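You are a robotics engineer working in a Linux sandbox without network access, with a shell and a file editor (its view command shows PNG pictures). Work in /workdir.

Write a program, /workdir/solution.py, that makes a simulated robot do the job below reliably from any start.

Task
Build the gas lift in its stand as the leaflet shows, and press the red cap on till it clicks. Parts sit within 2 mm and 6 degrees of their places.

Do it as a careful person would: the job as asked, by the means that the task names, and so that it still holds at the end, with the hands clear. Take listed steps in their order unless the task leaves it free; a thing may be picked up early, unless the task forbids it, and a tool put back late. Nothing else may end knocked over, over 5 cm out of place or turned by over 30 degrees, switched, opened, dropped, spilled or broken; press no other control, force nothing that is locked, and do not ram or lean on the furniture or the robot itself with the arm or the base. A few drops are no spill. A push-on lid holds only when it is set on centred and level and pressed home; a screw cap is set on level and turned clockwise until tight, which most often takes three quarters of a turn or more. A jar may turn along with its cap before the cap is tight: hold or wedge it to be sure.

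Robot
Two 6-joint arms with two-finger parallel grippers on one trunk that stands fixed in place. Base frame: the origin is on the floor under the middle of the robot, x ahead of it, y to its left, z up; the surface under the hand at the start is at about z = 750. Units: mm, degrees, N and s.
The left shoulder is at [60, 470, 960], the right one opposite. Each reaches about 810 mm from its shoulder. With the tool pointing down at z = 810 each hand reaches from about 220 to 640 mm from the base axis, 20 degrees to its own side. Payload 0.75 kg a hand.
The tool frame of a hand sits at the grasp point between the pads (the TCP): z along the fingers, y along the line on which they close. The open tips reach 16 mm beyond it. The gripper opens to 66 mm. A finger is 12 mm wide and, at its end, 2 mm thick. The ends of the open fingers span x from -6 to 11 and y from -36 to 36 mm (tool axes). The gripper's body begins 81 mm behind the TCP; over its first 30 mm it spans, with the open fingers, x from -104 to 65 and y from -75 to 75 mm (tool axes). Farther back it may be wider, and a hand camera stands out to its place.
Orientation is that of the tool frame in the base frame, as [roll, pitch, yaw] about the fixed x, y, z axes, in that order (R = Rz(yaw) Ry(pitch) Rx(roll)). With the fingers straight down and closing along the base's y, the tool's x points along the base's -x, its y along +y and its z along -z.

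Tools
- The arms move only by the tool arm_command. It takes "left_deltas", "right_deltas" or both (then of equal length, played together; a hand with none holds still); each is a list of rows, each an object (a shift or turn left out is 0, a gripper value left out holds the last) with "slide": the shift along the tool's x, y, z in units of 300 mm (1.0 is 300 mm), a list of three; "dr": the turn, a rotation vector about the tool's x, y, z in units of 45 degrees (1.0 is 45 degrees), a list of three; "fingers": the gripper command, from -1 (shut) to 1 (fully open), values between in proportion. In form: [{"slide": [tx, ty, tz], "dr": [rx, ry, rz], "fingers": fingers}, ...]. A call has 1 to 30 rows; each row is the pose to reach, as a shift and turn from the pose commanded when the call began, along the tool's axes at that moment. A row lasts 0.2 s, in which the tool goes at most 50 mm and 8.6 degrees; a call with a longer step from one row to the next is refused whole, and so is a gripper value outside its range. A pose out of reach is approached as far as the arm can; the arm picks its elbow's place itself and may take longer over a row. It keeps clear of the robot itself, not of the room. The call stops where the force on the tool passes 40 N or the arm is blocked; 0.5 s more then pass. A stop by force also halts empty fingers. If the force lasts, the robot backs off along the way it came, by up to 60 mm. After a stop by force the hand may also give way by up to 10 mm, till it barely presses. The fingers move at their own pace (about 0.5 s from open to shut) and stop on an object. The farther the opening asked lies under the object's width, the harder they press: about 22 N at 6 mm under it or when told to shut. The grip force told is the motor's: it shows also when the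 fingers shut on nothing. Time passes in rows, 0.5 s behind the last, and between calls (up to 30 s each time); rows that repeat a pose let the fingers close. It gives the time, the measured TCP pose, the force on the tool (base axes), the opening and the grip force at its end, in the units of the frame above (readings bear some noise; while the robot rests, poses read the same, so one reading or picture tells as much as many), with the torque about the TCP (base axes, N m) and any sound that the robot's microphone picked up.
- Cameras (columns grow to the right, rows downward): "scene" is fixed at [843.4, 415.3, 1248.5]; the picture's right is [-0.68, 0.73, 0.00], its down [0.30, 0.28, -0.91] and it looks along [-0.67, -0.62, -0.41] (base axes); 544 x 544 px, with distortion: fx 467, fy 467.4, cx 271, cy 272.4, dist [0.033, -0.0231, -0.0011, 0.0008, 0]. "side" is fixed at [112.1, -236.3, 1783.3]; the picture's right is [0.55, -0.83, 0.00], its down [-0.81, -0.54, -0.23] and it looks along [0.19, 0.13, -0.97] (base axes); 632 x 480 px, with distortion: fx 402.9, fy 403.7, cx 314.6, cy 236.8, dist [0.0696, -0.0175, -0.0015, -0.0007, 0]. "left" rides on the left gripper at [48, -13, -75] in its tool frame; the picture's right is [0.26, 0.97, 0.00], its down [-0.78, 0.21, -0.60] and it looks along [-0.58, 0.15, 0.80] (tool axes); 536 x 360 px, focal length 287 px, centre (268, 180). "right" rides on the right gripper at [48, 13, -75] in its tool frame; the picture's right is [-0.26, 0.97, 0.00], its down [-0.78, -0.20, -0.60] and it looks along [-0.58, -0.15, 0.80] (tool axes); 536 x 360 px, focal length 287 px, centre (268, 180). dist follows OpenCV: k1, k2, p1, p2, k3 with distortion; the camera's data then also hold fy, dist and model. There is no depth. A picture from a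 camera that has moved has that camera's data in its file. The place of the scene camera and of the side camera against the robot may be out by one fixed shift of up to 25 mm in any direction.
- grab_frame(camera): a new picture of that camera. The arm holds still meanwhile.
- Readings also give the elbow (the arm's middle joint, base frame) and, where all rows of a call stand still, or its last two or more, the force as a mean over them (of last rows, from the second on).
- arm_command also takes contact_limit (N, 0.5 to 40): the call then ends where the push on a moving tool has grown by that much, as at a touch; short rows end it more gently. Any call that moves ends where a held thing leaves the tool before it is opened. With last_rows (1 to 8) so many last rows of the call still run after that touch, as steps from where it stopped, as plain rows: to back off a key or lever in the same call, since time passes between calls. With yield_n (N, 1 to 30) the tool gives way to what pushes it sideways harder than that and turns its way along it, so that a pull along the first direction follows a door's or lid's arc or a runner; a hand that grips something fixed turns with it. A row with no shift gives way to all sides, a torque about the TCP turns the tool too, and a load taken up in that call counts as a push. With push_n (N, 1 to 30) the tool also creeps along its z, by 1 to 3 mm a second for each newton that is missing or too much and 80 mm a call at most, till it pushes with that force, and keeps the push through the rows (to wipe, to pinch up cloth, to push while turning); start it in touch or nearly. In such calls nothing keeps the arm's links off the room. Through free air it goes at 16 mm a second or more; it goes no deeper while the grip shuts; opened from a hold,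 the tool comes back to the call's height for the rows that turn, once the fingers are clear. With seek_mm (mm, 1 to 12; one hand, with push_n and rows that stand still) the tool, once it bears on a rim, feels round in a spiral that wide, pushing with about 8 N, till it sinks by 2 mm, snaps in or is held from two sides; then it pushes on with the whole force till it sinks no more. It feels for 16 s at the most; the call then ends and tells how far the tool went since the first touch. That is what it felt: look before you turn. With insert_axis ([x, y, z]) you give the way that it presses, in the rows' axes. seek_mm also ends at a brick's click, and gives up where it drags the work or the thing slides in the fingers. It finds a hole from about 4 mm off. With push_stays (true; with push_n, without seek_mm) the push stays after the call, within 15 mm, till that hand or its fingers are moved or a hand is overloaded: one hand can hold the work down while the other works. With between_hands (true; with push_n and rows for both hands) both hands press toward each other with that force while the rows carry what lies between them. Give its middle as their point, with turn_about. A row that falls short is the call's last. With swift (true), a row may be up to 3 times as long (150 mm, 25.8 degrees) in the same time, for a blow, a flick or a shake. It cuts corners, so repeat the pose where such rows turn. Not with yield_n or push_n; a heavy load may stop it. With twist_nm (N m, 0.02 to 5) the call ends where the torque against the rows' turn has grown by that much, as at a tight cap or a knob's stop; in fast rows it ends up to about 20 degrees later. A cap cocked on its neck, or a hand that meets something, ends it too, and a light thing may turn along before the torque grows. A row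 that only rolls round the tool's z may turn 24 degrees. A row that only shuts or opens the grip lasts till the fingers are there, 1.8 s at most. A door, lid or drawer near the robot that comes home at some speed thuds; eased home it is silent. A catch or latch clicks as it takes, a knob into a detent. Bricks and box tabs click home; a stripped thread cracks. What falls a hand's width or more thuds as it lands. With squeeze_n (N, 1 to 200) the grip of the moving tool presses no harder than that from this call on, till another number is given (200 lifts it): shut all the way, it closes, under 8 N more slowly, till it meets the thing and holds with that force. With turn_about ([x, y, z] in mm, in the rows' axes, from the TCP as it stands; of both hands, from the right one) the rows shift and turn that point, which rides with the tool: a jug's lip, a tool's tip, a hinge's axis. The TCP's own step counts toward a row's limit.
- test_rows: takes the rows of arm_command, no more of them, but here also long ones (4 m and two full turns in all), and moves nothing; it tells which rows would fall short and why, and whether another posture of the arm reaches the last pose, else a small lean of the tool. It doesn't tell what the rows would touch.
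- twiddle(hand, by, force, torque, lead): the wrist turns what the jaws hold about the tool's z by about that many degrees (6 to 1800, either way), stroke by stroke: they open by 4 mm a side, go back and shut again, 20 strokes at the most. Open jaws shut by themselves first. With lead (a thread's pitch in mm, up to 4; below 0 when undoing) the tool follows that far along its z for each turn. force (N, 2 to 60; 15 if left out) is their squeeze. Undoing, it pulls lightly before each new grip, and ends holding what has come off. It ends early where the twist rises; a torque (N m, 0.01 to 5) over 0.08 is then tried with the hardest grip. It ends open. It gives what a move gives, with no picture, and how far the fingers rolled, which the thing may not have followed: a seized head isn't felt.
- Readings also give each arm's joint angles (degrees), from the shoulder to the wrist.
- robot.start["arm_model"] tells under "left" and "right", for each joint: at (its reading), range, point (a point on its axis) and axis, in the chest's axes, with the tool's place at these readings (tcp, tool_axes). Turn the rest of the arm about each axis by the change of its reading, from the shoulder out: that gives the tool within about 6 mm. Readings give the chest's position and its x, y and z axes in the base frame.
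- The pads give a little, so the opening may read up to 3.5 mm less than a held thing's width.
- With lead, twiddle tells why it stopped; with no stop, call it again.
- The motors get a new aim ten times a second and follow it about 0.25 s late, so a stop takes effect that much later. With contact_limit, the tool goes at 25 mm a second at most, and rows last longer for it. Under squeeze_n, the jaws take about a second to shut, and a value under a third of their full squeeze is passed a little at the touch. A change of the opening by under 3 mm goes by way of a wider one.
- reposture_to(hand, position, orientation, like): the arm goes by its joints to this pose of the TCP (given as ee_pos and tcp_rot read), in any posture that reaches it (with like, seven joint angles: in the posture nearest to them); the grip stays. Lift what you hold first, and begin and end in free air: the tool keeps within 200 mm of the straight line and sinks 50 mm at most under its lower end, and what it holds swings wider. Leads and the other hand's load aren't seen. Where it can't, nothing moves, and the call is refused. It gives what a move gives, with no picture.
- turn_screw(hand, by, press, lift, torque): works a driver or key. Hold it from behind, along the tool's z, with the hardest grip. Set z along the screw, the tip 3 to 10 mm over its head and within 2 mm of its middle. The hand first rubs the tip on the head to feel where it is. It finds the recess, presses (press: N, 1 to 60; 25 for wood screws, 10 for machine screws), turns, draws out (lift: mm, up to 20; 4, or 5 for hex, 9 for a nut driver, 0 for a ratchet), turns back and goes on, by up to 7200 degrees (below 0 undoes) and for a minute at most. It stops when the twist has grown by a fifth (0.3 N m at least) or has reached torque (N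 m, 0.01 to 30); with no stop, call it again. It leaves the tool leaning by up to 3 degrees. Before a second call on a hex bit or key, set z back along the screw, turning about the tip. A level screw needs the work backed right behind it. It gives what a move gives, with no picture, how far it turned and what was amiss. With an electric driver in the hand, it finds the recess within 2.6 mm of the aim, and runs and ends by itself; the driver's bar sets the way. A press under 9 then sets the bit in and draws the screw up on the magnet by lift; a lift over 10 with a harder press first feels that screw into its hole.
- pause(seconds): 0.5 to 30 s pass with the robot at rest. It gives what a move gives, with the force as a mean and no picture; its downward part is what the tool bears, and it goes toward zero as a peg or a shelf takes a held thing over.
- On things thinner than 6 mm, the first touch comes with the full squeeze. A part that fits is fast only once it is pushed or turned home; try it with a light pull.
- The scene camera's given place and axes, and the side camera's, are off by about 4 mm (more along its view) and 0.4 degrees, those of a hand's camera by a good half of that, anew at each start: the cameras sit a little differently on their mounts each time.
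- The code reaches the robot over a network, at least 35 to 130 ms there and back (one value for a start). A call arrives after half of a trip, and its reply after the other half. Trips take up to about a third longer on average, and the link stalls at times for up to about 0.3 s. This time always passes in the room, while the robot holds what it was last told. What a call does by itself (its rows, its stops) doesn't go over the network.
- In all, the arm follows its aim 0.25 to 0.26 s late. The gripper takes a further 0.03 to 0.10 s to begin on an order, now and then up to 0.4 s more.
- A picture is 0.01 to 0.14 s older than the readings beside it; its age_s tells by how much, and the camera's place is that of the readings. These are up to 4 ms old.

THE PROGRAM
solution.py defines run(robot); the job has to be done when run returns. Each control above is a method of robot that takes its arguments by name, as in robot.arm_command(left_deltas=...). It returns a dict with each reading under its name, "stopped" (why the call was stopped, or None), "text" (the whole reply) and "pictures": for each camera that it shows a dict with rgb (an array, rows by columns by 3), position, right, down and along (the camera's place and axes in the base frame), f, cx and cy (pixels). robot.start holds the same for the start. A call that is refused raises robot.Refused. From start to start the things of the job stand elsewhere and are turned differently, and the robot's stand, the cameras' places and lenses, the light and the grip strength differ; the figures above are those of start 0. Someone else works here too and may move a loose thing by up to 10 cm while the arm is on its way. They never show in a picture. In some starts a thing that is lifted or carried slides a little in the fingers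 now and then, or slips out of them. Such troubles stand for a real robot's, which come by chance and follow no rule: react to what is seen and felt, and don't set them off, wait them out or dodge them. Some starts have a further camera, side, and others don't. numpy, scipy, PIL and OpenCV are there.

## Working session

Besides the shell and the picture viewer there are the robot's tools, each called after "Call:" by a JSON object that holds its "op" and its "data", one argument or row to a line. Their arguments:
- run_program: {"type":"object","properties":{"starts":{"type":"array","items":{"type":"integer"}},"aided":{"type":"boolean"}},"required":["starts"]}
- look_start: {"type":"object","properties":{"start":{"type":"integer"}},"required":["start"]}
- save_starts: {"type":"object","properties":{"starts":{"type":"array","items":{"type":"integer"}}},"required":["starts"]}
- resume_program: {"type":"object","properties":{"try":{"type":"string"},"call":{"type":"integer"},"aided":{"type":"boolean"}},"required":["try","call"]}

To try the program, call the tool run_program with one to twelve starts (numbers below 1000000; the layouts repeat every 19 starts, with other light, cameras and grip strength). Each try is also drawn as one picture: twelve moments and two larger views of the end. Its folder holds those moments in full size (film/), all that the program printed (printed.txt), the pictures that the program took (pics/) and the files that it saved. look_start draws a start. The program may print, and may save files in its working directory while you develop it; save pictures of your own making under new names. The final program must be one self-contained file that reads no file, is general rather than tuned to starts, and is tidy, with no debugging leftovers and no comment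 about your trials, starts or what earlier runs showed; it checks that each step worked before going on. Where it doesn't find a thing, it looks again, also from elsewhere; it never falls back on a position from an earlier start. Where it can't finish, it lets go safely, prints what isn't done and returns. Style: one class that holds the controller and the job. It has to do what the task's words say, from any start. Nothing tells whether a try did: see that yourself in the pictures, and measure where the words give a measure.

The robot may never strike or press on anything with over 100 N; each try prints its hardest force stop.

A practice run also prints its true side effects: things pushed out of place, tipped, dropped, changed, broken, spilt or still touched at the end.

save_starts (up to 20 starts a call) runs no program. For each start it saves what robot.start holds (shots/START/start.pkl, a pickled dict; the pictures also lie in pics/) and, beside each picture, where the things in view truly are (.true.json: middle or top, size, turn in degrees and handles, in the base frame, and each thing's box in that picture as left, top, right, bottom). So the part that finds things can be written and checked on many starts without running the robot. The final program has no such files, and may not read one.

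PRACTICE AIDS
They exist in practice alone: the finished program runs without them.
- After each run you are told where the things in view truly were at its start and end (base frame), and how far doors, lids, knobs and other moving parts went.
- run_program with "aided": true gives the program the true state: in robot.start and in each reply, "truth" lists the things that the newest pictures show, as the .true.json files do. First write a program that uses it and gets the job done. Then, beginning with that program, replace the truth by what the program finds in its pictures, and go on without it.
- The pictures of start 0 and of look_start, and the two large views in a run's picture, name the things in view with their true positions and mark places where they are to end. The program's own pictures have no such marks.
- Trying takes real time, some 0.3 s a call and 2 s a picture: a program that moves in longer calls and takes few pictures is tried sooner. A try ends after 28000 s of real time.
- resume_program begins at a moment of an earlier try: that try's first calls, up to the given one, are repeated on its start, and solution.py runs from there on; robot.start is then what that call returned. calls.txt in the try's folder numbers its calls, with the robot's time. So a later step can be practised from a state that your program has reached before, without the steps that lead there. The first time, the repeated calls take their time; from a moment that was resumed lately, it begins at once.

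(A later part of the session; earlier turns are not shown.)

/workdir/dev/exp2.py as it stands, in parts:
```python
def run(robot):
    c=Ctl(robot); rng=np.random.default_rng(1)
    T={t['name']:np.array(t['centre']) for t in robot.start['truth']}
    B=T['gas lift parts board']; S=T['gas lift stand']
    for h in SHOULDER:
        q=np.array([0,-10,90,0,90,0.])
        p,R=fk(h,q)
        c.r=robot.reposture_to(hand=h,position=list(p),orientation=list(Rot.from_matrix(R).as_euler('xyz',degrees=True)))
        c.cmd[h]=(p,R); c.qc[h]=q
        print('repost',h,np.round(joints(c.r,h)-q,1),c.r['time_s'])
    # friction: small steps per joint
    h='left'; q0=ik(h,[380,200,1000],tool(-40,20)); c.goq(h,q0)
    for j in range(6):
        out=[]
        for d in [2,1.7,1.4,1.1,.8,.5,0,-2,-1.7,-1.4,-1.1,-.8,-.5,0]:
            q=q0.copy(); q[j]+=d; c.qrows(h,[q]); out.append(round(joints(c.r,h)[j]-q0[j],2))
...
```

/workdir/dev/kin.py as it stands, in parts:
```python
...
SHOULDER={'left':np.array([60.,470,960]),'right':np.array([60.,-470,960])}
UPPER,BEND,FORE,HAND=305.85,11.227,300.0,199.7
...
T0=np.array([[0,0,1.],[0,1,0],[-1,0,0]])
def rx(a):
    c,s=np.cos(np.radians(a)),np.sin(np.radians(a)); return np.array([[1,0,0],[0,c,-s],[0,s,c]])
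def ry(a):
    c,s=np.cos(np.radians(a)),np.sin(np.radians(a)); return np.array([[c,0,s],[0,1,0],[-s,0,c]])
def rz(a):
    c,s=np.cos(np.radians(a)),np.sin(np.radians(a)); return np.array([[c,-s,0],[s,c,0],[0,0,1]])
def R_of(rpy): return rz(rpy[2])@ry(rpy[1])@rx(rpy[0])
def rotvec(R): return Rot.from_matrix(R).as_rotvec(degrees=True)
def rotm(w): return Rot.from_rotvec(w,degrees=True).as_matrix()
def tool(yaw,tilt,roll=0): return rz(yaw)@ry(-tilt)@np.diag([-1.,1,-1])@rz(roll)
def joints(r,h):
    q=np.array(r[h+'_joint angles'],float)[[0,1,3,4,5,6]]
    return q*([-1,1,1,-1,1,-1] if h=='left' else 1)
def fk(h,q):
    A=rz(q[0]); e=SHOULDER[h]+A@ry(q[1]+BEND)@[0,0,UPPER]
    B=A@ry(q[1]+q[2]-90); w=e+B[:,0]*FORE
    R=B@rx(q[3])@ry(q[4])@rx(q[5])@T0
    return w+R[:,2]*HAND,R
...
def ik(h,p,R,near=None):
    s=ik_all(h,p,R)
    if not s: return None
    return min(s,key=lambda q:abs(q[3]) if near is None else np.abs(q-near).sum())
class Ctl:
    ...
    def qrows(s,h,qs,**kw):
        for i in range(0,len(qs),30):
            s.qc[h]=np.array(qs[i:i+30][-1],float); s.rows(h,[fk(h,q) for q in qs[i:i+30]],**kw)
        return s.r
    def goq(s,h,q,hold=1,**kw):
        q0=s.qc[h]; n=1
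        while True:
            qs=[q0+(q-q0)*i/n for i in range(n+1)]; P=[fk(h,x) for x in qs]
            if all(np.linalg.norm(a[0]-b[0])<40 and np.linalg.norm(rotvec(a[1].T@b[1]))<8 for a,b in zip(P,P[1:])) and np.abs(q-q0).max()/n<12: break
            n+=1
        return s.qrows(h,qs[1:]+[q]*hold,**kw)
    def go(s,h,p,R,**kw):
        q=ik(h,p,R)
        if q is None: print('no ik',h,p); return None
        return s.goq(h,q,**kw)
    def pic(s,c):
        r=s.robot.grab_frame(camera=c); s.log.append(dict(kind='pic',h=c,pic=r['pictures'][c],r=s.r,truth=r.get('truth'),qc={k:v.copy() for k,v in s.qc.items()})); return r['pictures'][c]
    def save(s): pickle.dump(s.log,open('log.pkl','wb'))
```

View /workdir/my/a.png

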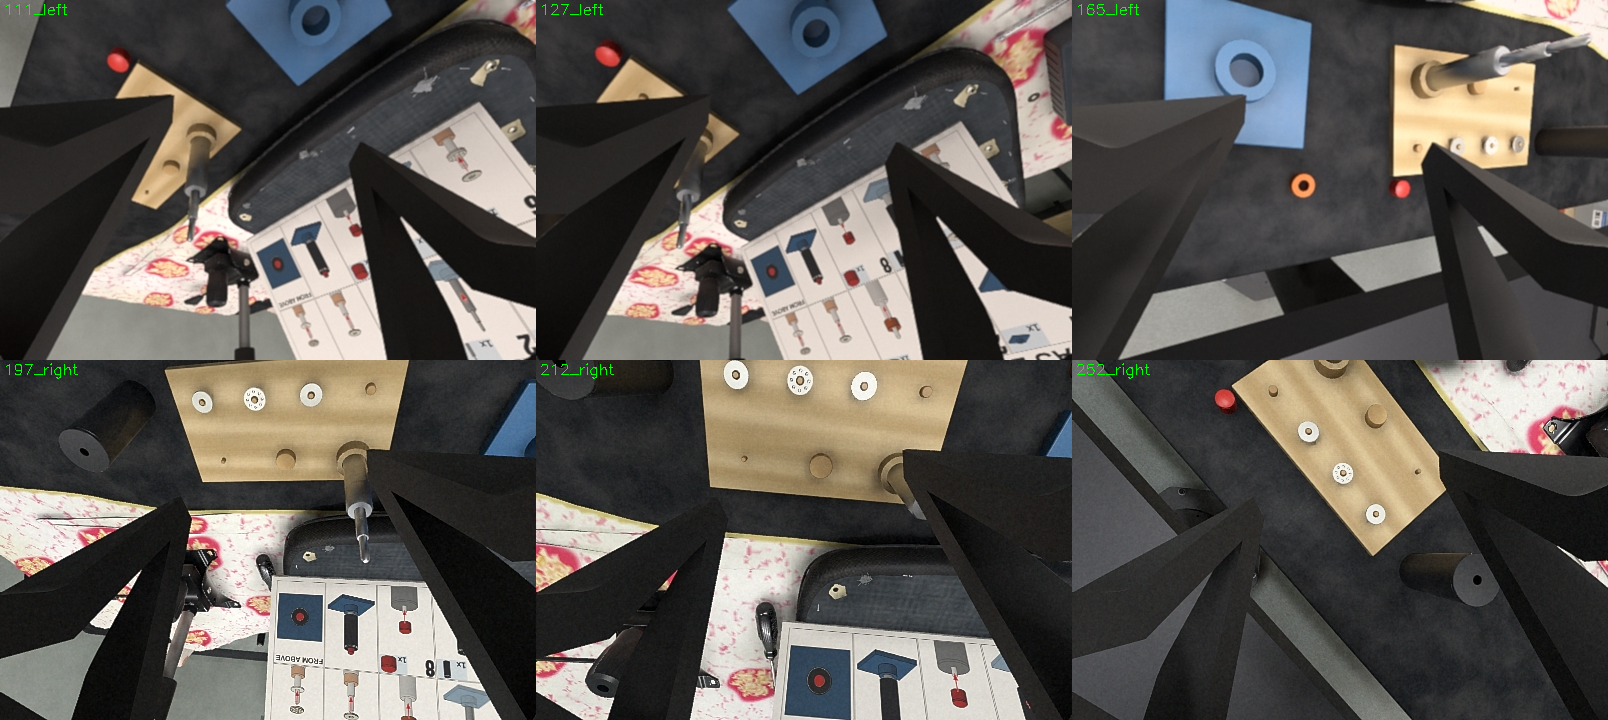

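```bash
cd /workdir/dev; cat > sfm.py <<'E'
import sys
from kin import *
from scipy.optimize import least_squares
from scipy.sparse import lil_matrix, csr_matrix
import scipy.sparse as sp, scipy.sparse.linalg as spl
def camR(p): 
    M=np.array([p['right'],p['down'],p['along']]).T; U,_,V=np.linalg.svd(M); return U@V
def load(run): return [e for e in pickle.load(open(run+'/log.pkl','rb')) if e['kind']=='pic' and e['h'] in SHOULDER]
if __name__=='__main__':
    L=load(sys.argv[1])
    print(L[3]['truth'][:2])
    out=[]
    for h in SHOULDER:
        st=np.array([e['pic']['rgb'] for e in L if e['h']==h])
        out.append(np.percentile(st,85,axis=0).astype(np.uint8)[:,:,::-1])
    cv2.imwrite('../my/a.png',cv2.resize(np.hstack(out),None,fx=1.5,fy=1.5))
E
python3 sfm.py ../runs/005_start1
```

```text
[{'name': 'gas lift stand', 'centre': [431.0, 173.0, 771.0], 'size': [130.0, 130.0, 42.0], 'yaw': 84.0, 'tilt': 0, 'foot_top_z': [750.0, 792.0]}, {'name': 'gas cylinder', 'centre': [440.0, -50.0, 851.0], 'size': [28.0, 28.0, 179.0], 'yaw': -90.0, 'tilt': 0, 'foot_top_z': [762.0, 941.0]}]
```

View /workdir/my/a.png

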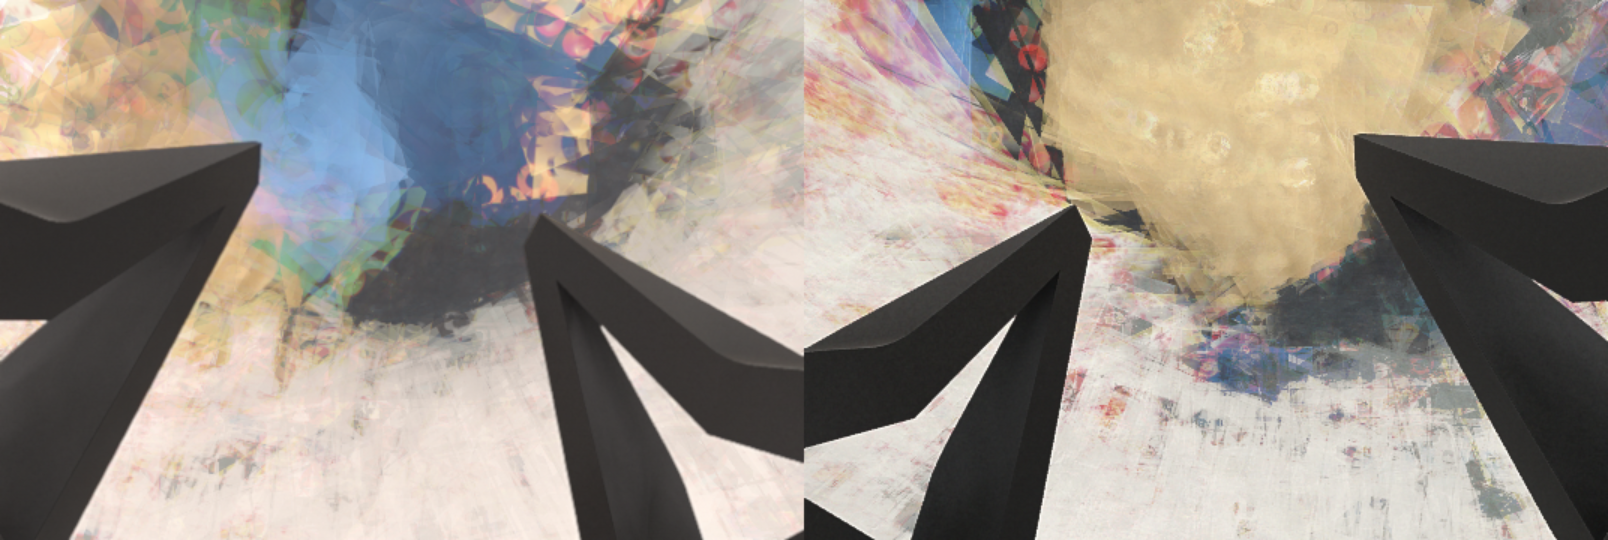

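```bash
cd /workdir/dev; cat > sfm.py <<'E'
import sys
from kin import *
import scipy.sparse as sp, scipy.sparse.linalg as spl
from scipy.ndimage import map_coordinates, gaussian_filter
F=287.2; C0=np.array([267.5,179.5])
def camR(p): 
    M=np.array([p['right'],p['down'],p['along']]).T; U,_,V=np.linalg.svd(M); return U@V
def load(run): return [e for e in pickle.load(open(run+'/log.pkl','rb')) if e['kind']=='pic' and e['h'] in SHOULDER]
def proj(c,R,X):
    Y=(X-c)@R; return F*Y[...,:2]/Y[...,2:]+C0
def skew(v):
    z=np.zeros(len(v)); return np.stack([np.stack([z,-v[:,2],v[:,1]],1),np.stack([v[:,2],z,-v[:,0]],1),np.stack([-v[:,1],v[:,0],z],1)],1)
def jac(cs,Rs,ci,X):
    D=X-cs[ci]; Y=np.einsum('ni,nij->nj',D,Rs[ci]); uv=F*Y[:,:2]/Y[:,2:]+C0
    A=np.zeros((len(X),2,3)); A[:,0,0]=A[:,1,1]=F/Y[:,2]; A[:,:,2]=-F*Y[:,:2]/Y[:,2:]**2
    JX=A@Rs[ci].transpose(0,2,1)
    return uv,np.concatenate([-JX,JX@skew(D)*np.pi/180],2),JX,Y[:,2]
def box_sil(c,ctr,yaw,sx,sy,z0,z1):
    R=rz(yaw); P=[];T=[]
    for n,t,a,b in((R[:,0],R[:,1],sx,sy),(-R[:,0],-R[:,1],sx,sy),(R[:,1],-R[:,0],sy,sx),(-R[:,1],R[:,0],sy,sx)):
        m=np.array([ctr[0],ctr[1],z1])+n*a/2
        if (c-m)@n>0: continue
        for s in np.arange(-b/2+4,b/2-3,5.): P.append(m+t*s);T.append(n)
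    return np.array(P).reshape(-1,3),np.array(T).reshape(-1,3)
def main(run):
    L=load(run); masks={}
    for h in SHOULDER:
        st=np.array([e['pic']['rgb'].max(2) for e in L if e['h']==h])
        m=(np.percentile(st,95,axis=0)<105).astype(np.uint8); m[:85]=0; masks[h]=cv2.dilate(m,np.ones((7,7),np.uint8))==0
    sift=cv2.SIFT_create(contrastThreshold=0.02); K=[];D=[]
    for e in L:
        g=cv2.cvtColor(e['pic']['rgb'],cv2.COLOR_RGB2GRAY); g=(255*(cv2.GaussianBlur(g,(0,0),.7)/255.)**.6).astype(np.uint8)
        k,d=sift.detectAndCompute(g,masks[e['h']].astype(np.uint8)); K.append(np.array([x.pt for x in k])-0.25); D.append(d)
    par={}
    def find(a):
        while par.setdefault(a,a)!=a: par[a]=par[par[a]]; a=par[a]
        return a
    bf=cv2.BFMatcher(); KK=np.array([[F,0,C0[0]],[0,F,C0[1]],[0,0,1]])
    for i in range(len(L)):
        for j in range(i):
            m=[a for a,b in bf.knnMatch(D[i],D[j],2) if a.distance<.7*b.distance]
            if len(m)<15: continue
            a=K[i][[x.queryIdx for x in m]]; b=K[j][[x.trainIdx for x in m]]
            E,inl=cv2.findEssentialMat(a,b,KK,cv2.RANSAC,.999,.8)
            if inl is None or inl.sum()<13: continue
            for x,o in zip(m,inl.ravel()):
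                if o: par[find((i,x.queryIdx))]=find((j,x.trainIdx))
    tr={}
    for a in list(par): tr.setdefault(find(a),[]).append(a)
    tr=[t for t in tr.values() if len(t)>=3 and len({a[0] for a in t})==len(t)]
    c0=np.array([e['pic']['position'] for e in L]); R0=np.array([camR(e['pic']) for e in L]); cs=c0.copy(); Rs=R0.copy()
    X=[];ci=[];pi=[];ob=[]
    for t in tr:
        A=np.zeros((3,3));b=np.zeros(3); A[2,2]=.05; b[2]=.05*800
        for i,k in t:
            d=Rs[i]@np.append((K[i][k]-C0)/F,1); d/=np.linalg.norm(d); M=np.eye(3)-np.outer(d,d); A+=M; b+=M@cs[i]
        x=np.linalg.solve(A,b)
        if min((x-cs[i])@Rs[i][:,2] for i,k in t)<120: continue
        for i,k in t: ci.append(i);pi.append(len(X));ob.append(K[i][k])
        X.append(x)
    X=np.array(X);ci=np.array(ci);pi=np.array(pi);ob=np.array(ob); n=len(L)
    T={}
    for e in L:
        for t in e['truth']: T[t['name']]=t
    def edges(rng):
        out=[]
        for i,e in enumerate(L):
            im=gaussian_filter(e['pic']['rgb'].astype(float),(.6,.6,0))
            for nm,sc in(('gas lift stand',im[...,2]-im[...,0]),('gas lift parts board',im[...,0]-im[...,2])):
                t=T[nm]; P,N=box_sil(cs[i],t['centre'],t['yaw'],t['size'][0],t['size'][1],750,762)
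                if not len(P): continue
                uv=proj(cs[i],Rs[i],P); tt=proj(cs[i],Rs[i],P+np.cross(N,[0,0,1]))-uv; nn=np.c_[-tt[:,1],tt[:,0]]; nn/=np.linalg.norm(nn,axis=1)[:,None]
                nn*=np.sign(((proj(cs[i],Rs[i],P+N)-uv)*nn).sum(1))[:,None]
                s=np.arange(-rng-2,rng+2.1,.25); S=uv[:,None]+nn[:,None]*s[:,None]
                ok=map_coordinates(masks[e['h']].astype(float),[S[...,1],S[...,0]],order=0)>0
                v=map_coordinates(sc,[S[...,1],S[...,0]],order=1); g=(v[:,:-8]-v[:,8:])*ok[:,8:]*ok[:,:-8]; good=g.max(1)>14
                if rng<4:
                    v=map_coordinates(im.mean(2),[S[...,1],S[...,0]],order=1); g=(v[:,:-8]-v[:,8:])*ok[:,8:]*ok[:,:-8]; good&=ok.all(1)
                k=g.argmax(1); good&=(P-cs[i])@Rs[i][:,2]>50
                for a in np.where(good)[0]: out.append([i,*P[a],*(uv[a]+nn[a]*s[k[a]+4]),*nn[a]])
        return np.array(out)
    ed=None
    for it in range(60):
        sc=max(1.,30*.8**it)
        if it>=20 and it%4==0: ed=edges([25,20,15,10,6,6,3,3,3,3][(it-20)//4])
        uv,Jc,JX,z=jac(cs,Rs,ci,X[pi]); r=uv-ob; w=2/np.sqrt(1+(r**2).sum(1)/sc**2)*(z>50); m=len(ci)
        rows=np.repeat(np.arange(2*m),9); cols=np.repeat(np.c_[ci[:,None]*6+np.arange(6),6*n+pi[:,None]*3+np.arange(3)],2,0).ravel()
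        N=6*n+3*len(X); Js=[sp.csr_matrix(((np.concatenate([Jc,JX],2)*w[:,None,None]).ravel(),(rows,cols)),(2*m,N))]; rs=[(r*w[:,None]).ravel()]
        pw=np.tile([1/20]*3+[1/5]*3,n); Js.append(sp.csr_matrix((pw,(np.arange(6*n),np.arange(6*n))),(6*n,N))); rs.append(np.c_[cs-c0,rotvec(Rs@R0.transpose(0,2,1))].ravel()*pw)
        if ed is not None:
            ei=ed[:,0].astype(int); u,J,_,_=jac(cs,Rs,ei,ed[:,1:4]); re=((u-ed[:,4:6])*ed[:,6:]).sum(1); s2=max(.7,10*.88**(it-20)); we=2/np.sqrt(1+re**2/s2**2)
            J=np.einsum('ni,nij->nj',ed[:,6:],J)*we[:,None]; Js.append(sp.csr_matrix((J.ravel(),(np.repeat(np.arange(len(ei)),6),(ei[:,None]*6+np.arange(6)).ravel())),(len(ei),N))); rs.append(re*we)
        J=sp.vstack(Js); H=(J.T@J); H=H+sp.diags(H.diagonal()*1e-6+1e-3); d=-spl.spsolve(H.tocsc(),J.T@np.concatenate(rs),permc_spec='MMD_AT_PLUS_A')
        dc=d[:6*n].reshape(-1,6); cs+=dc[:,:3]; Rs=rotm(dc[:,3:])@Rs; X+=d[6*n:].reshape(-1,3)
    print(len(X),'median reproj',np.median(np.linalg.norm(r,axis=1)),'edge',np.median(abs(re)),len(re))
    cnt=np.bincount(ci[np.linalg.norm(r,axis=1)<1.5],minlength=n); ce=np.bincount(ei[abs(re)<1],minlength=n)
    pickle.dump(dict(cs=cs,Rs=Rs,X=X,cnt=cnt,ce=ce),open(run+'/sfm.pkl','wb'))
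if __name__=='__main__':
    for r in sys.argv[1:]: main(r)
E
time python3 sfm.py ../runs/005_start1 ../runs/005_start20 ../runs/005_start12
cat > an1.py <<'E'
from sfm import *
np.set_printoptions(suppress=True,precision=1,linewidth=200)
run=sys.argv[1]; L=load(run); S=pickle.load(open(run+'/sfm.pkl','rb'))
for i,e in list(enumerate(L))[::3]:
    h=e['h']; q=joints(e['r'],h); p,R=fk(h,q); Rc=camR(e['pic']); dR=S['Rs'][i]@Rc.T
    pt=S['cs'][i]+dR@(p-e['pic']['position'])
    print(h[0],q.round(),S['cnt'][i],S['ce'][i],'dp',pt-p,'dR',rotvec(dR),'tool',R.T@(pt-p),R.T@rotvec(dR))
E
python3 an1.py ../runs/005_start1
```

```text
1342 median reproj 0.26154304801922407 edge 0.24231131615292556 7360
1273 median reproj 0.2516972750787704 edge 0.24265705127277137 7348
1413 median reproj 0.27517057597470473 edge 0.24689719962229334 6833
l [-43.  29.  63.  -4.  92. -50.] 68 81 dp [-2.1 -3.6 -1.1] dR [-1.1 -1.8  0.3] tool [ 2.4 -3.3  1.4] [ 1.3 -1.7 -0.2]
l [-57.  -1. 101.   8.  69. -57.] 128 97 dp [-3.9 -5.2  0.6] dR [-1.6 -1.6 -0.3] tool [ 3.5 -5.5 -0.9] [ 1.6 -1.7  0.1]
l [-41.  42.  39.  -3. 104.  27.] 88 110 dp [-1.6 -2.7 -1.6] dR [-0.8 -2.1  0.3] tool [-2.  -2.3  1.7] [-1.6 -1.5 -0.3]
l [-44.   4.  95.  -5.  64. -52.] 129 84 dp [-2.5 -4.   1.3] dR [-1.1 -1.7  0.2] tool [ 3.  -3.8 -0.6] [ 1.4 -1.5  0.1]
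l [-47.  26.  64.   9.  87.  39.] 123 106 dp [-1.3 -3.7 -0.1] dR [-1.1 -2.1 -0.1] tool [-3.6 -1.5 -0.4] [-2.  -1.3 -0.2]
l [-45.  -3. 107.   1.  64.   4.] 146 91 dp [-2.1 -3.1  0.1] dR [-1.2 -2.  -0.1] tool [-1.  -3.6 -0. ] [-0.7 -2.2  0.1]
l [-24.   4.  95. -16.  73.  62.] 101 123 dp [ 0.   0.9 -1.7] dR [-0.1 -2.2  0.5] tool [1.3 0.2 1.3] [-2.2 -0.4  0.1]
l [-58.   9.  94.  12.  64. -60.] 138 82 dp [-4.3 -6.5  2. ] dR [-1.7 -1.4 -0.3] tool [ 3.5 -6.8 -2.4] [ 1.7 -1.4 -0. ]
l [-45.  -5. 119.   7.  32. 139.] 14 143 dp [-2.7 -5.5  4.2] dR [-1.5 -1.9 -0.5] tool [ 0.   6.9 -2.7] [-1.5  2.   0.4]
l [-33.   4.  95. -10.  57. 155.] 7 161 dp [-0.3 -2.7  2.4] dR [-0.7 -2.3  0.2] tool [ 0.4  3.4 -1.3] [-0.6  2.3  0.5]
l [ -55.  -10.  128. -156.  -24.   -4.] 19 56 dp [-7.8  3.2 -2.9] dR [1.5 0.1 0.5] tool [-5.8  6.2 -2.9] [ 0.5 -1.4  0.3]
l [ -44.   -3.  104.  -12.   53. -126.] 13 71 dp [-0.7 -4.1  3.5] dR [-1.3 -1.5  0.3] tool [ 5.2 -0.1 -1.5] [1.6 1.2 0.1]
r [46. 15. 74.  1. 95. 12.] 186 81 dp [6.6 4.5 3.5] dR [-2.7 -3.8  4. ] tool [-7.7 -0.2 -4.1] [ 4.7 -1.6 -3.6]
r [ 31.  27.  63.   9. 102. -43.] 79 178 dp [5.2 4.6 0. ] dR [-3.7 -3.5  3.8] tool [-5.8 -3.7 -1.2] [ 4.5  3.5 -2.8]
r [ 31. -11. 112.  11.  64. -68.] 120 176 dp [5.  3.4 3.4] dR [-4.4 -4.2  4.6] tool [-3.6 -5.7 -1.6] [ 2.3  3.9 -6.1]
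r [ 30.  -5. 103.   8.  74. -60.] 145 191 dp [6.3 2.7 3.3] dR [-4.4 -3.8  4.5] tool [-3.5 -6.3 -2.5] [ 3.   4.1 -5.3]
r [ 21.   8.  89.  13.  80. -82.] 97 190 dp [5.  3.  1.2] dR [-4.8 -3.4  4.3] tool [-2.2 -5.5 -0.6] [ 1.4  5.3 -4.8]
r [ 41.  30.  55.  -0. 110. -33.] 90 183 dp [6.4 6.8 2.3] dR [-3.1 -3.4  3.5] tool [-7.5 -4.  -4.5] [ 4.7  2.4 -2.3]
r [ 38.  34.  49.  10. 104.  30.] 126 87 dp [ 3.3  5.  -0.8] dR [-3.  -3.6  3.2] tool [-4.2  4.3  0.3] [ 4.2 -2.8 -2.7]
r [46.  5. 95.  3. 75. 72.] 186 78 dp [3.3 3.8 3.9] dR [-2.7 -4.   4.8] tool [-1.2  5.3 -3.4] [ 0.7 -4.2 -5.2]
r [  61.  -26.  130.  -22.   43. -169.] 51 63 dp [-1.9 11.3  9.8] dR [-2.  -5.   5.4] tool [13.4 -5.  -4.7] [-1.6  2.5 -7.1]
r [ 60. -11. 111. 164. -57.  -3.] 39 61 dp [-2.6  1.3  5.2] dR [-4.4 -3.6  4.2] tool [ 2.2 -1.2 -5.4] [-3.  -1.2 -6.3]
r [ 22. -33. 153.  62.  24. 134.] 20 34 dp [-6.8  8.9  2. ] dR [-5.9 -3.9  4.4] tool [ -3.2 -10.9   0.6] [-1.7 -1.3 -8.1]
r [  39.  -28.  136.    1.   38. -140.] 25 79 dp [-0.4 10.8 11.1] dR [-4.4 -4.9  5.1] tool [  3.  -14.2  -5.4] [-1.3  2.3 -7.9]
real	6m28.682s
user	6m49.750s
sys	0m6.290s
```

```bash
cd /workdir/dev; cat > an2.py <<'E'
from sfm import *
from scipy.optimize import least_squares
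np.set_printoptions(suppress=True,precision=2,linewidth=220)
def grav(q):
    A=rz(q[0]); e=A@ry(q[1]+BEND)@[0,0,UPPER]; B=A@ry(q[1]+q[2]-90); w=e+B[:,0]*FORE; C=B@rx(q[3]); R=C@ry(q[4])@rx(q[5])@T0
    pts=[(e*.7,.8,1),((e+w)/2,.85,2),(w+R[:,2]*80-R[:,0]*10,.9,5)]
    ax=[np.array([0,0,1.]),A[:,1],A[:,1],B[:,0],C[:,1],R[:,2]]; org=[0*e,0*e,e,w,w,w]
    return np.array([sum(np.cross(p-org[j],[0,0,-9.81*m])@ax[j]/1000 for p,m,k in pts if k>=j) for j in range(6)])
def data(run,h):
    L=load(run); S=pickle.load(open(run+'/sfm.pkl','rb')); out=[]; qp=None
    for i,e in enumerate(L):
        if e['h']!=h: continue
        q=joints(e['r'],h); p,R=fk(h,q); Rc=camR(e['pic']); dR=S['Rs'][i]@Rc.T
        pt=S['cs'][i]+dR@(p-e['pic']['position'])
        if qp is not None and S['cnt'][i]>12 and S['ce'][i]>40: out.append((q,pt,dR@R,grav(q),np.sign(q-qp),q-e['qc'][h]))
        qp=q
    return out
def fit(h,D,use):
    names=dict(off=6,comp=6,base=6,tool=6,back=6,mot=6,err=6)
    def unpack(x):
        P={};i=0
        for k,n in names.items():
            if k in use: P[k]=x[i:i+n]; i+=n
            else: P[k]=np.zeros(n)
        return P
    def res(x,raw=False):
        P=unpack(x); out=[]
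        for q,pt,Rt,g,sg,er in D:
            p,R=fk(h,q+P['off']+P['comp']*g+P['back']*np.tanh(g/.05)+P['mot']*sg+P['err']*er)
            p=p+R@P['tool'][:3]; R=R@rotm(P['tool'][3:]); B=rotm(P['base'][3:]); p=SHOULDER[h]+B@(p-SHOULDER[h])+P['base'][:3]; R=B@R
            out.append(np.r_[pt-p,rotvec(Rt@R.T)])
        out=np.array(out)
        return out if raw else np.r_[(out*[1,1,1,5,5,5]).ravel(),x*.05]
    x=least_squares(res,np.zeros(sum(names[k] for k in use)),loss='soft_l1').x; r=res(x,True)
    print(h,'rms',1.48*np.median(abs(r),0),{k:v for k,v in unpack(x).items() if k in use})
    return r
if __name__=='__main__':
  for run in sys.argv[1:]:
    for h in SHOULDER:
        D=data(run,h); print(run,len(D))
        for use in(['off'],['off','base'],['off','tool'],['off','base','comp','tool']): fit(h,D,use)
E
python3 an2.py ../runs/005_start1 ../runs/005_start20 ../runs/005_start12 | sed 's/array//g'
```

```text
../runs/005_start1 31
left rms [1.33 2.35 2.75 0.09 0.34 0.08] {'off': ([-0.84, -0.91,  1.12,  0.75, -2.25, -1.03])}
left rms [0.66 1.09 0.57 0.09 0.17 0.05] {'off': ([-0.14,  0.19, -0.49,  0.83, -1.83, -0.47]), 'base': ([-8.  ,  1.84, -2.42, -0.15,  0.06, -0.14])}
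left rms [0.98 0.98 1.36 0.1  0.19 0.07] {'off': ([-0.84, -1.04,  1.04,  0.81, -2.18, -0.51]), 'tool': ([ 2.03, -0.  ,  2.17,  0.05,  0.14, -0.52])}
left rms [0.4  0.37 0.46 0.04 0.13 0.05] {'off': ([-0.09,  0.34, -0.25,  0.87, -1.97, -0.18]), 'comp': ([ 0.  ,  0.01,  0.03,  0.36, -0.16,  1.33]), 'base': ([-7.39, -0.28, -3.17, -0.54, -0.16, -0.09]), 'tool': ([ 1.38,  0.12, -0.78, -0.09,  0.14, -0.18])}
../runs/005_start1 34
right rms [3.97 2.04 1.66 0.35 0.65 0.17] {'off': ([ 2.5 ,  0.27, -0.84, -5.2 , -0.61, -1.46])}
right rms [2.13 1.75 0.57 0.21 0.24 0.07] {'off': ([ 0.88, -1.1 ,  0.  , -5.05, -1.41, -2.2 ]), 'base': ([-2.38,  4.4 ,  7.29, -1.09,  1.23,  0.87])}
right rms [1.46 1.19 0.58 0.21 0.37 0.09] {'off': ([ 2.46,  0.78, -0.69, -5.05, -1.13, -0.75]), 'tool': ([ 0.07, -2.23, -5.23, -0.04,  0.35, -0.75])}
right rms [0.39 0.54 0.35 0.06 0.08 0.06] {'off': ([ 0.9 , -1.21, -0.18, -4.92, -1.47, -1.08]), 'comp': ([-0.  ,  0.04,  0.09, -0.17,  0.09,  2.79]), 'base': ([-1.46,  5.21,  5.49, -0.96,  0.94,  0.9 ]), 'tool': ([ 0.11, -2.55, -1.66,  0.01,  0.25, -1.08])}
../runs/005_start20 33
left rms [5.53 2.32 3.33 0.23 0.21 0.1 ] {'off': ([-0.79, -0.98,  0.97,  0.64, -2.16, -0.75])}
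left rms [2.42 1.96 1.22 0.15 0.1  0.1 ] {'off': ([-0.08,  0.7 , -0.66,  0.63, -1.96, -0.14]), 'base': ([-11.25,   1.89,   0.07,  -0.31,  -0.16,  -0.09])}
left rms [0.96 1.07 1.69 0.11 0.22 0.09] {'off': ([-0.93, -0.98,  1.02,  0.79, -2.17, -0.47]), 'tool': ([ 3.22, -2.63,  0.13,  0.19, -0.12, -0.47])}
left rms [0.31 0.32 0.39 0.05 0.08 0.04] {'off': ([-0.02,  0.15, -0.63,  0.86, -1.98, -0.02]), 'comp': ([-0.  ,  0.01,  0.11,  0.2 , -0.09,  1.75]), 'base': ([-8.85, -1.61, -2.55, -0.41,  0.08, -0.02]), 'tool': ([ 2.79, -2.52, -2.34, -0.01, -0.15, -0.02])}
../runs/005_start20 34
right rms [1.7  2.35 1.8  0.66 0.4  0.21] {'off': ([ 2.68, -0.15, -0.76, -4.98, -0.37, -1.27])}
right rms [1.99 0.75 1.19 0.24 0.17 0.06] {'off': ([ 0.84, -0.17, -0.52, -4.77, -1.3 , -2.24]), 'base': ([-6.92,  2.86,  8.83, -0.8 ,  0.59,  0.84])}
right rms [1.18 1.34 0.79 0.3  0.39 0.15] {'off': ([ 2.69,  0.64, -0.61, -5.16, -1.07, -0.6 ]), 'tool': ([ 3.13,  1.39, -7.14, -0.34,  0.01, -0.61])}
right rms [0.5  0.46 0.41 0.07 0.09 0.06] {'off': ([ 0.93, -1.09, -0.51, -4.87, -1.43, -1.02]), 'comp': ([ 0.  ,  0.03,  0.13, -0.16,  0.14,  1.87]), 'base': ([-3.33,  4.64,  5.62, -1.11,  0.85,  0.93]), 'tool': ([ 2.87,  1.25, -3.5 , -0.24, -0.08, -1.03])}
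../runs/005_start12 32
left rms [0.77 1.25 2.58 0.13 0.2  0.14] {'off': ([ 0.1 , -1.  ,  0.9 , -0.43, -0.92, -1.05])}
left rms [0.55 0.72 0.87 0.11 0.19 0.08] {'off': ([-0.09, -0.31, -0.46,  0.21, -0.52, -1.37]), 'base': ([-4.35,  3.25, -1.39, -0.34,  0.58, -0.1 ])}
left rms [1.12 0.62 2.09 0.16 0.14 0.14] {'off': ([ 0.15, -0.9 ,  0.76, -0.57, -0.84, -0.48]), 'tool': ([ 0.94,  0.27,  0.25, -0.23, -0.07, -0.48])}
left rms [0.56 0.89 0.85 0.19 0.09 0.05] {'off': ([ 0.06, -0.64, -0.44,  0.19, -0.46, -0.52]), 'comp': ([ 0.  ,  0.01, -0.05, -0.47,  0.57,  3.07]), 'base': ([-5.65,  1.27, -2.96, -0.27,  0.96,  0.06]), 'tool': ([ 0.57, -0.15, -1.12, -0.25, -0.02, -0.52])}
../runs/005_start12 34
right rms [1.84 1.96 1.61 0.63 0.26 0.24] {'off': ([ 1.12,  0.63, -0.63, -2.05,  0.11,  1.25])}
right rms [1.14 0.63 0.48 0.09 0.08 0.04] {'off': ([ 0.07,  0.22,  0.2 , -1.09, -0.57,  0.13]), 'base': ([-2.6 ,  5.21,  6.49, -0.96, -0.23,  0.07])}
right rms [1.18 1.03 1.17 0.25 0.33 0.25] {'off': ([ 1.08,  1.23, -0.81, -2.18, -0.11,  0.62]), 'tool': ([-0.04,  1.8 , -4.6 , -0.19,  0.01,  0.62])}
right rms [0.38 0.45 0.32 0.05 0.05 0.05] {'off': ([ 0.09,  0.27, -0.06, -1.22, -0.57,  0.1 ]), 'comp': ([ 0.  , -0.01,  0.04, -0.16,  0.19,  1.17]), 'base': ([-3.1 ,  4.18,  8.64, -0.94, -0.13,  0.09]), 'tool': ([-0.25,  1.07,  2.37, -0.05, -0.  ,  0.1 ])}
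```

```bash
cd /workdir/dev; cat > an3.py <<'E'
from an2 import *
import io,contextlib,re
for run in sys.argv[1:]:
    for h in SHOULDER:
        D=data(run,h)
        for use in(['off','base','tool'],['off','base','tool','back'],['off','base','comp','tool','back','mot']):
            b=io.StringIO()
            with contextlib.redirect_stdout(b): fit(h,D,use)
            print(re.sub(r"'(off|base|tool)': array\([^)]*\),?",'',b.getvalue()).strip())
E
python3 an3.py ../runs/005_start1 ../runs/005_start20 ../runs/005_start12 | sed 's/array//g'
```

```text
left rms [0.33 0.33 0.51 0.04 0.15 0.04] {  }
left rms [0.38 0.34 0.46 0.04 0.14 0.05] {   'back': ([-0.  ,  0.15, -0.1 ,  0.02, -0.04,  0.09])}
left rms [0.37 0.31 0.52 0.04 0.11 0.04] { 'comp': ([-0.  ,  0.  ,  0.06,  0.56, -0.08, -0.23]),   'back': ([-0.  ,  0.23, -0.21, -0.04, -0.04,  0.09]), 'mot': ([-0.02,  0.01,  0.01, -0.03,  0.02,  0.01])}
right rms [0.54 0.57 0.37 0.1  0.08 0.03] {  }
right rms [0.5  0.52 0.39 0.08 0.07 0.06] {   'back': ([ 0.  , -0.42, -0.03, -0.06, -0.  ,  0.2 ])}
right rms [0.39 0.54 0.36 0.05 0.07 0.07] { 'comp': ([ 0.  ,  0.04, -0.06, -0.17,  0.03,  2.74]),   'back': ([ 0.  , -0.61,  0.21,  0.01,  0.03,  0.  ]), 'mot': ([0.01, 0.02, 0.03, 0.  , 0.02, 0.02])}
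left rms [0.3  0.29 0.47 0.06 0.08 0.04] {  }
left rms [0.3  0.25 0.47 0.06 0.07 0.05] {   'back': ([-0.  ,  0.09, -0.15, -0.01, -0.03,  0.12])}
left rms [0.26 0.31 0.41 0.04 0.08 0.05] { 'comp': ([-0.  ,  0.01,  0.14,  0.51,  0.04,  0.54]),   'back': ([ 0.  ,  0.09, -0.39, -0.04, -0.04,  0.07]), 'mot': ([-0.  , -0.  , -0.  , -0.  ,  0.02, -0.  ])}
right rms [0.61 0.43 0.48 0.07 0.1  0.05] {  }
right rms [0.5  0.44 0.47 0.06 0.09 0.05] {   'back': ([-0.  , -0.43, -0.07, -0.06,  0.02,  0.13])}
right rms [0.47 0.52 0.45 0.06 0.1  0.07] { 'comp': ([ 0.  ,  0.03,  0.06, -0.08,  0.04,  2.83]),   'back': ([-0.  , -0.54, -0.1 , -0.  ,  0.03, -0.06]), 'mot': ([-0.  , -0.  ,  0.03,  0.  ,  0.01,  0.01])}
left rms [0.54 0.92 0.86 0.14 0.1  0.06] {  }
left rms [0.56 0.91 0.86 0.17 0.1  0.06] {   'back': ([-0.  , -0.3 , -0.3 , -0.05,  0.05,  0.15])}
left rms [0.56 0.75 0.77 0.13 0.07 0.05] { 'comp': ([ 0.  ,  0.01, -0.05, -0.27,  0.67,  5.52]),   'back': ([ 0.  , -0.34, -0.19,  0.02, -0.01, -0.15]), 'mot': ([ 0.02,  0.01,  0.04,  0.04,  0.04, -0.01])}
right rms [0.35 0.47 0.33 0.06 0.07 0.05] {  }
right rms [0.34 0.47 0.31 0.06 0.05 0.05] {   'back': ([-0.  ,  0.12,  0.09, -0.  ,  0.04,  0.06])}
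right rms [0.4  0.4  0.29 0.04 0.05 0.05] { 'comp': ([-0.  , -0.01,  0.06, -0.22,  0.11,  0.05]),   'back': ([-0.  ,  0.15, -0.07,  0.02,  0.02,  0.06]), 'mot': ([ 0.  ,  0.01,  0.01,  0.01, -0.01, -0.01])}
```

```bash
cd /workdir/dev; cat >> kin.py <<'E'
def jacobian(h,q):
    A=rz(q[0]); e=A@ry(q[1]+BEND)@[0,0,UPPER]; B=A@ry(q[1]+q[2]-90); w=e+B[:,0]*FORE; C=B@rx(q[3]); z=(C@ry(q[4]))[:,0]; p=w+z*HAND
    ax=np.array([[0,0,1.],A[:,1],A[:,1],B[:,0],C[:,1],z]); org=np.array([0*e,0*e,e,w,w,w])
    return np.vstack([np.cross(ax,p-org).T*np.pi/180,ax.T])
def fine(r,h):
    q=joints(r,h); p,R=fk(h,q); W=np.array([10,10,10,15,15,15.])
    J=jacobian(h,q)*W[:,None]; e=np.r_[r[h+'_ee_pos']-p,rotvec(R_of(r[h+'_tcp_rot'])@R.T)]*W
    return q+np.linalg.solve(J.T@J+np.eye(6)*25**2,J.T@e)
E
cat > exp3.py <<'E'
def run(robot):
    np.set_printoptions(suppress=True,precision=2,linewidth=200)
    f=open('out.txt','w')
    def P(*a): print(*a,file=f,flush=True)
    c=Ctl(robot); rng=np.random.default_rng(1); h='left'
    for g in SHOULDER: c.goq(g,np.array([0,-10,90,0,90,0.]))
    D=np.array([.3,.75,.6,.35,.35,.55])
    for trial in range(6):
        q0=ik(h,[380+rng.uniform(-50,50),150+rng.uniform(-60,60),975],tool(-40,rng.uniform(0,25))); p0=fk(h,q0)[0]
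        for name,amp,n,per in(('fast',2.,20,1),('slow',1.6,28,2)):
            c.goq(h,q0+[3,-4,-3,3,3,3]); bias=np.array([0,-.7,-.6,0,0,0.]); out=[]
            for k in range(5):
                qs=[q0+bias+D*amp*(1-.75*i/n)*(-1)**(i//per) for i in range(n)]+[q0+bias]
                if k==0: c.goq(h,q0+bias,hold=0)
                c.qrows(h,qs); e=fine(c.r,h)-q0; out.append(c.r[h+'_ee_pos']-p0); bias-=e*(1 if k==0 else .5)
            P(name,*np.round(out,1),e)
        c.goq(h,q0+[3,-4,-3,3,3,3]); qc=q0+[0,-.7,-.6,0,0,0.]; c.goq(h,qc); out=[]
        for k in range(10):
            e=fine(c.r,h)-q0; out.append(np.linalg.norm(c.r[h+'_ee_pos']-p0)); qc=qc-.7*e; c.qrows(h,[qc])
        P('integ',np.round(out,1),e)
    for step in(.1,-.1):
        qc=c.qc[h].copy(); a=fine(c.r,h); out=[]
        for k in range(25):
            qc=qc+step; c.qrows(h,[qc]); out.append(fine(c.r,h)-a)
        P(np.array(out).T)
    # closed fingers and other openings
    c.go(h,[480,40,960],tool(-10,40))
    for w in(66,50,26,10,0):
        c.qrows(h,[c.qc[h]]*3,fingers=w); c.pic(h); P(w,c.r[h+'_gripper_width'])
    # nudge the stand and the board
    c.go(h,[431,260,900],tool(0,0)); c.go(h,[431,230,800],tool(0,0)); c.go(h,[431,230,792],tool(0,0))
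    for y in range(225,175,-4):
        c.go(h,[431,y,792],tool(0,0),hold=2); c.pic('side'); P(y,c.r[h+'_ee_pos'],c.r[h+'_mean force'],[t['centre'] for t in c.log[-1]['truth'] if 'stand' in t['name']])
    c.go(h,[431,240,900],tool(0,0))
    h='right'; c.goq(h,ik(h,[450,-310,980],tool(0,0)),fingers=0); c.go(h,[460,-310,850],tool(0,0)); c.go(h,[460,-300,790],tool(0,0));c.go(h,[460,-300,772],tool(0,0))
    for y in range(-295,-255,4):
        c.go(h,[460,y,775],tool(0,0),hold=2); c.pic('side'); P(y,c.r[h+'_ee_pos'],c.r[h+'_mean force'],[t['centre'] for t in c.log[-1]['truth'] if 'board' in t['name']])
    c.save()
E
cat kin.py exp3.py > ../solution.py
```

```text
(no output)
```

Call:
{"op": "run_program", "data": {
  "starts": [1],
  "aided": true
}}

```text
start 1: the program crashed; ended at 503 s after 246 calls; force stops 1, the hardest at 40 N; side effects: none; picture: runs/006_start1/film.png
truly, at the start (base frame, mm): gas lift stand middle [431.0, 173.0, 771.0], turned 84.0 degrees; gas cylinder middle [440.0, -50.0, 851.0], turned -90.0 degrees; rubber buffer middle [319.0, 117.0, 758.0], turned -134.0 degrees; bearing washer middle [355.0, -105.0, 771.0], turned -90.0 degrees; ball cage middle [355.0, -170.0, 772.0], turned -90.0 degrees; bearing washer middle [355.0, -235.0, 771.0], turned -90.0 degrees; outer tube middle [356.0, -333.0, 813.0], turned 31.0 degrees; retaining cap middle [303.0, -16.0, 759.0], turned 43.0 degrees; gas lift parts board middle [400.0, -140.0, 766.0], turned -90.0 degrees; screw middle [586.0, 274.0, 821.0], turned -90.0 degrees; gas lift leaflet middle [720.0, 40.0, 963.0], turned -90.0 degrees
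truly, at the end (base frame, mm): gas lift stand middle [431.0, 173.0, 771.0], turned 84.0 degrees; gas cylinder middle [440.0, -50.0, 851.0], turned -90.0 degrees; rubber buffer middle [319.0, 117.0, 758.0], turned -134.0 degrees; bearing washer middle [355.0, -105.0, 771.0], turned -90.0 degrees; ball cage middle [355.0, -170.0, 772.0], turned -90.0 degrees; bearing washer middle [355.0, -235.0, 771.0], turned -90.0 degrees; outer tube middle [356.0, -333.0, 813.0], turned 31.0 degrees; retaining cap middle [303.0, -16.0, 759.0], turned 43.0 degrees; screw middle [586.0, 274.0, 821.0], turned -90.0 degrees; gas lift leaflet middle [720.0, 40.0, 963.0], turned -90.0 degrees; gas lift parts board middle [400.0, -140.0, 766.0], turned -90.0 degrees; cross-head screwdriver middle [616.0, 450.0, 764.0], turned -95.0 degrees; chair seat middle [778.0, 82.0, 790.0], turned -90.0 degrees; screw tray middle [742.0, 449.0, 770.0], turned -90.0 degrees; gas lift column middle [796.0, -384.0, 1078.0], slid to 100.0 (shut 0.0, open 100.0); tension knob middle [714.0, -389.0, 846.0], turned to 720.0 degrees (shut 0.0, open 2160.0)
truly, parts that move: gas lift column slides from 0 (shut) to 100 (open) mm: 100 at the start, 100 to 100 on the way, 100 at the end; tension knob turns from 0 (shut) to 2160 (open) degrees: 720 at the start, 720 to 720 on the way, 720 at the end
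STOP stopped in row 2 (left hand): the force on the tool passed its limit at 40 N (the readings are from after the stop); the commanded pose is now the measured one
Traceback (most recent call last):
  File "solution.py", line 115, in run
    c.go(h,[431,y,792],tool(0,0),hold=2); c.pic('side'); P(y,c.r[h+'_ee_pos'],c.r[h+'_mean force'],[t['centre'] for t in c.log[-1]['truth'] if 'stand' in t['name']])
                                                                              ~~~^^^^^^^^^^^^^^^^^
KeyError: 'left_mean force'
```

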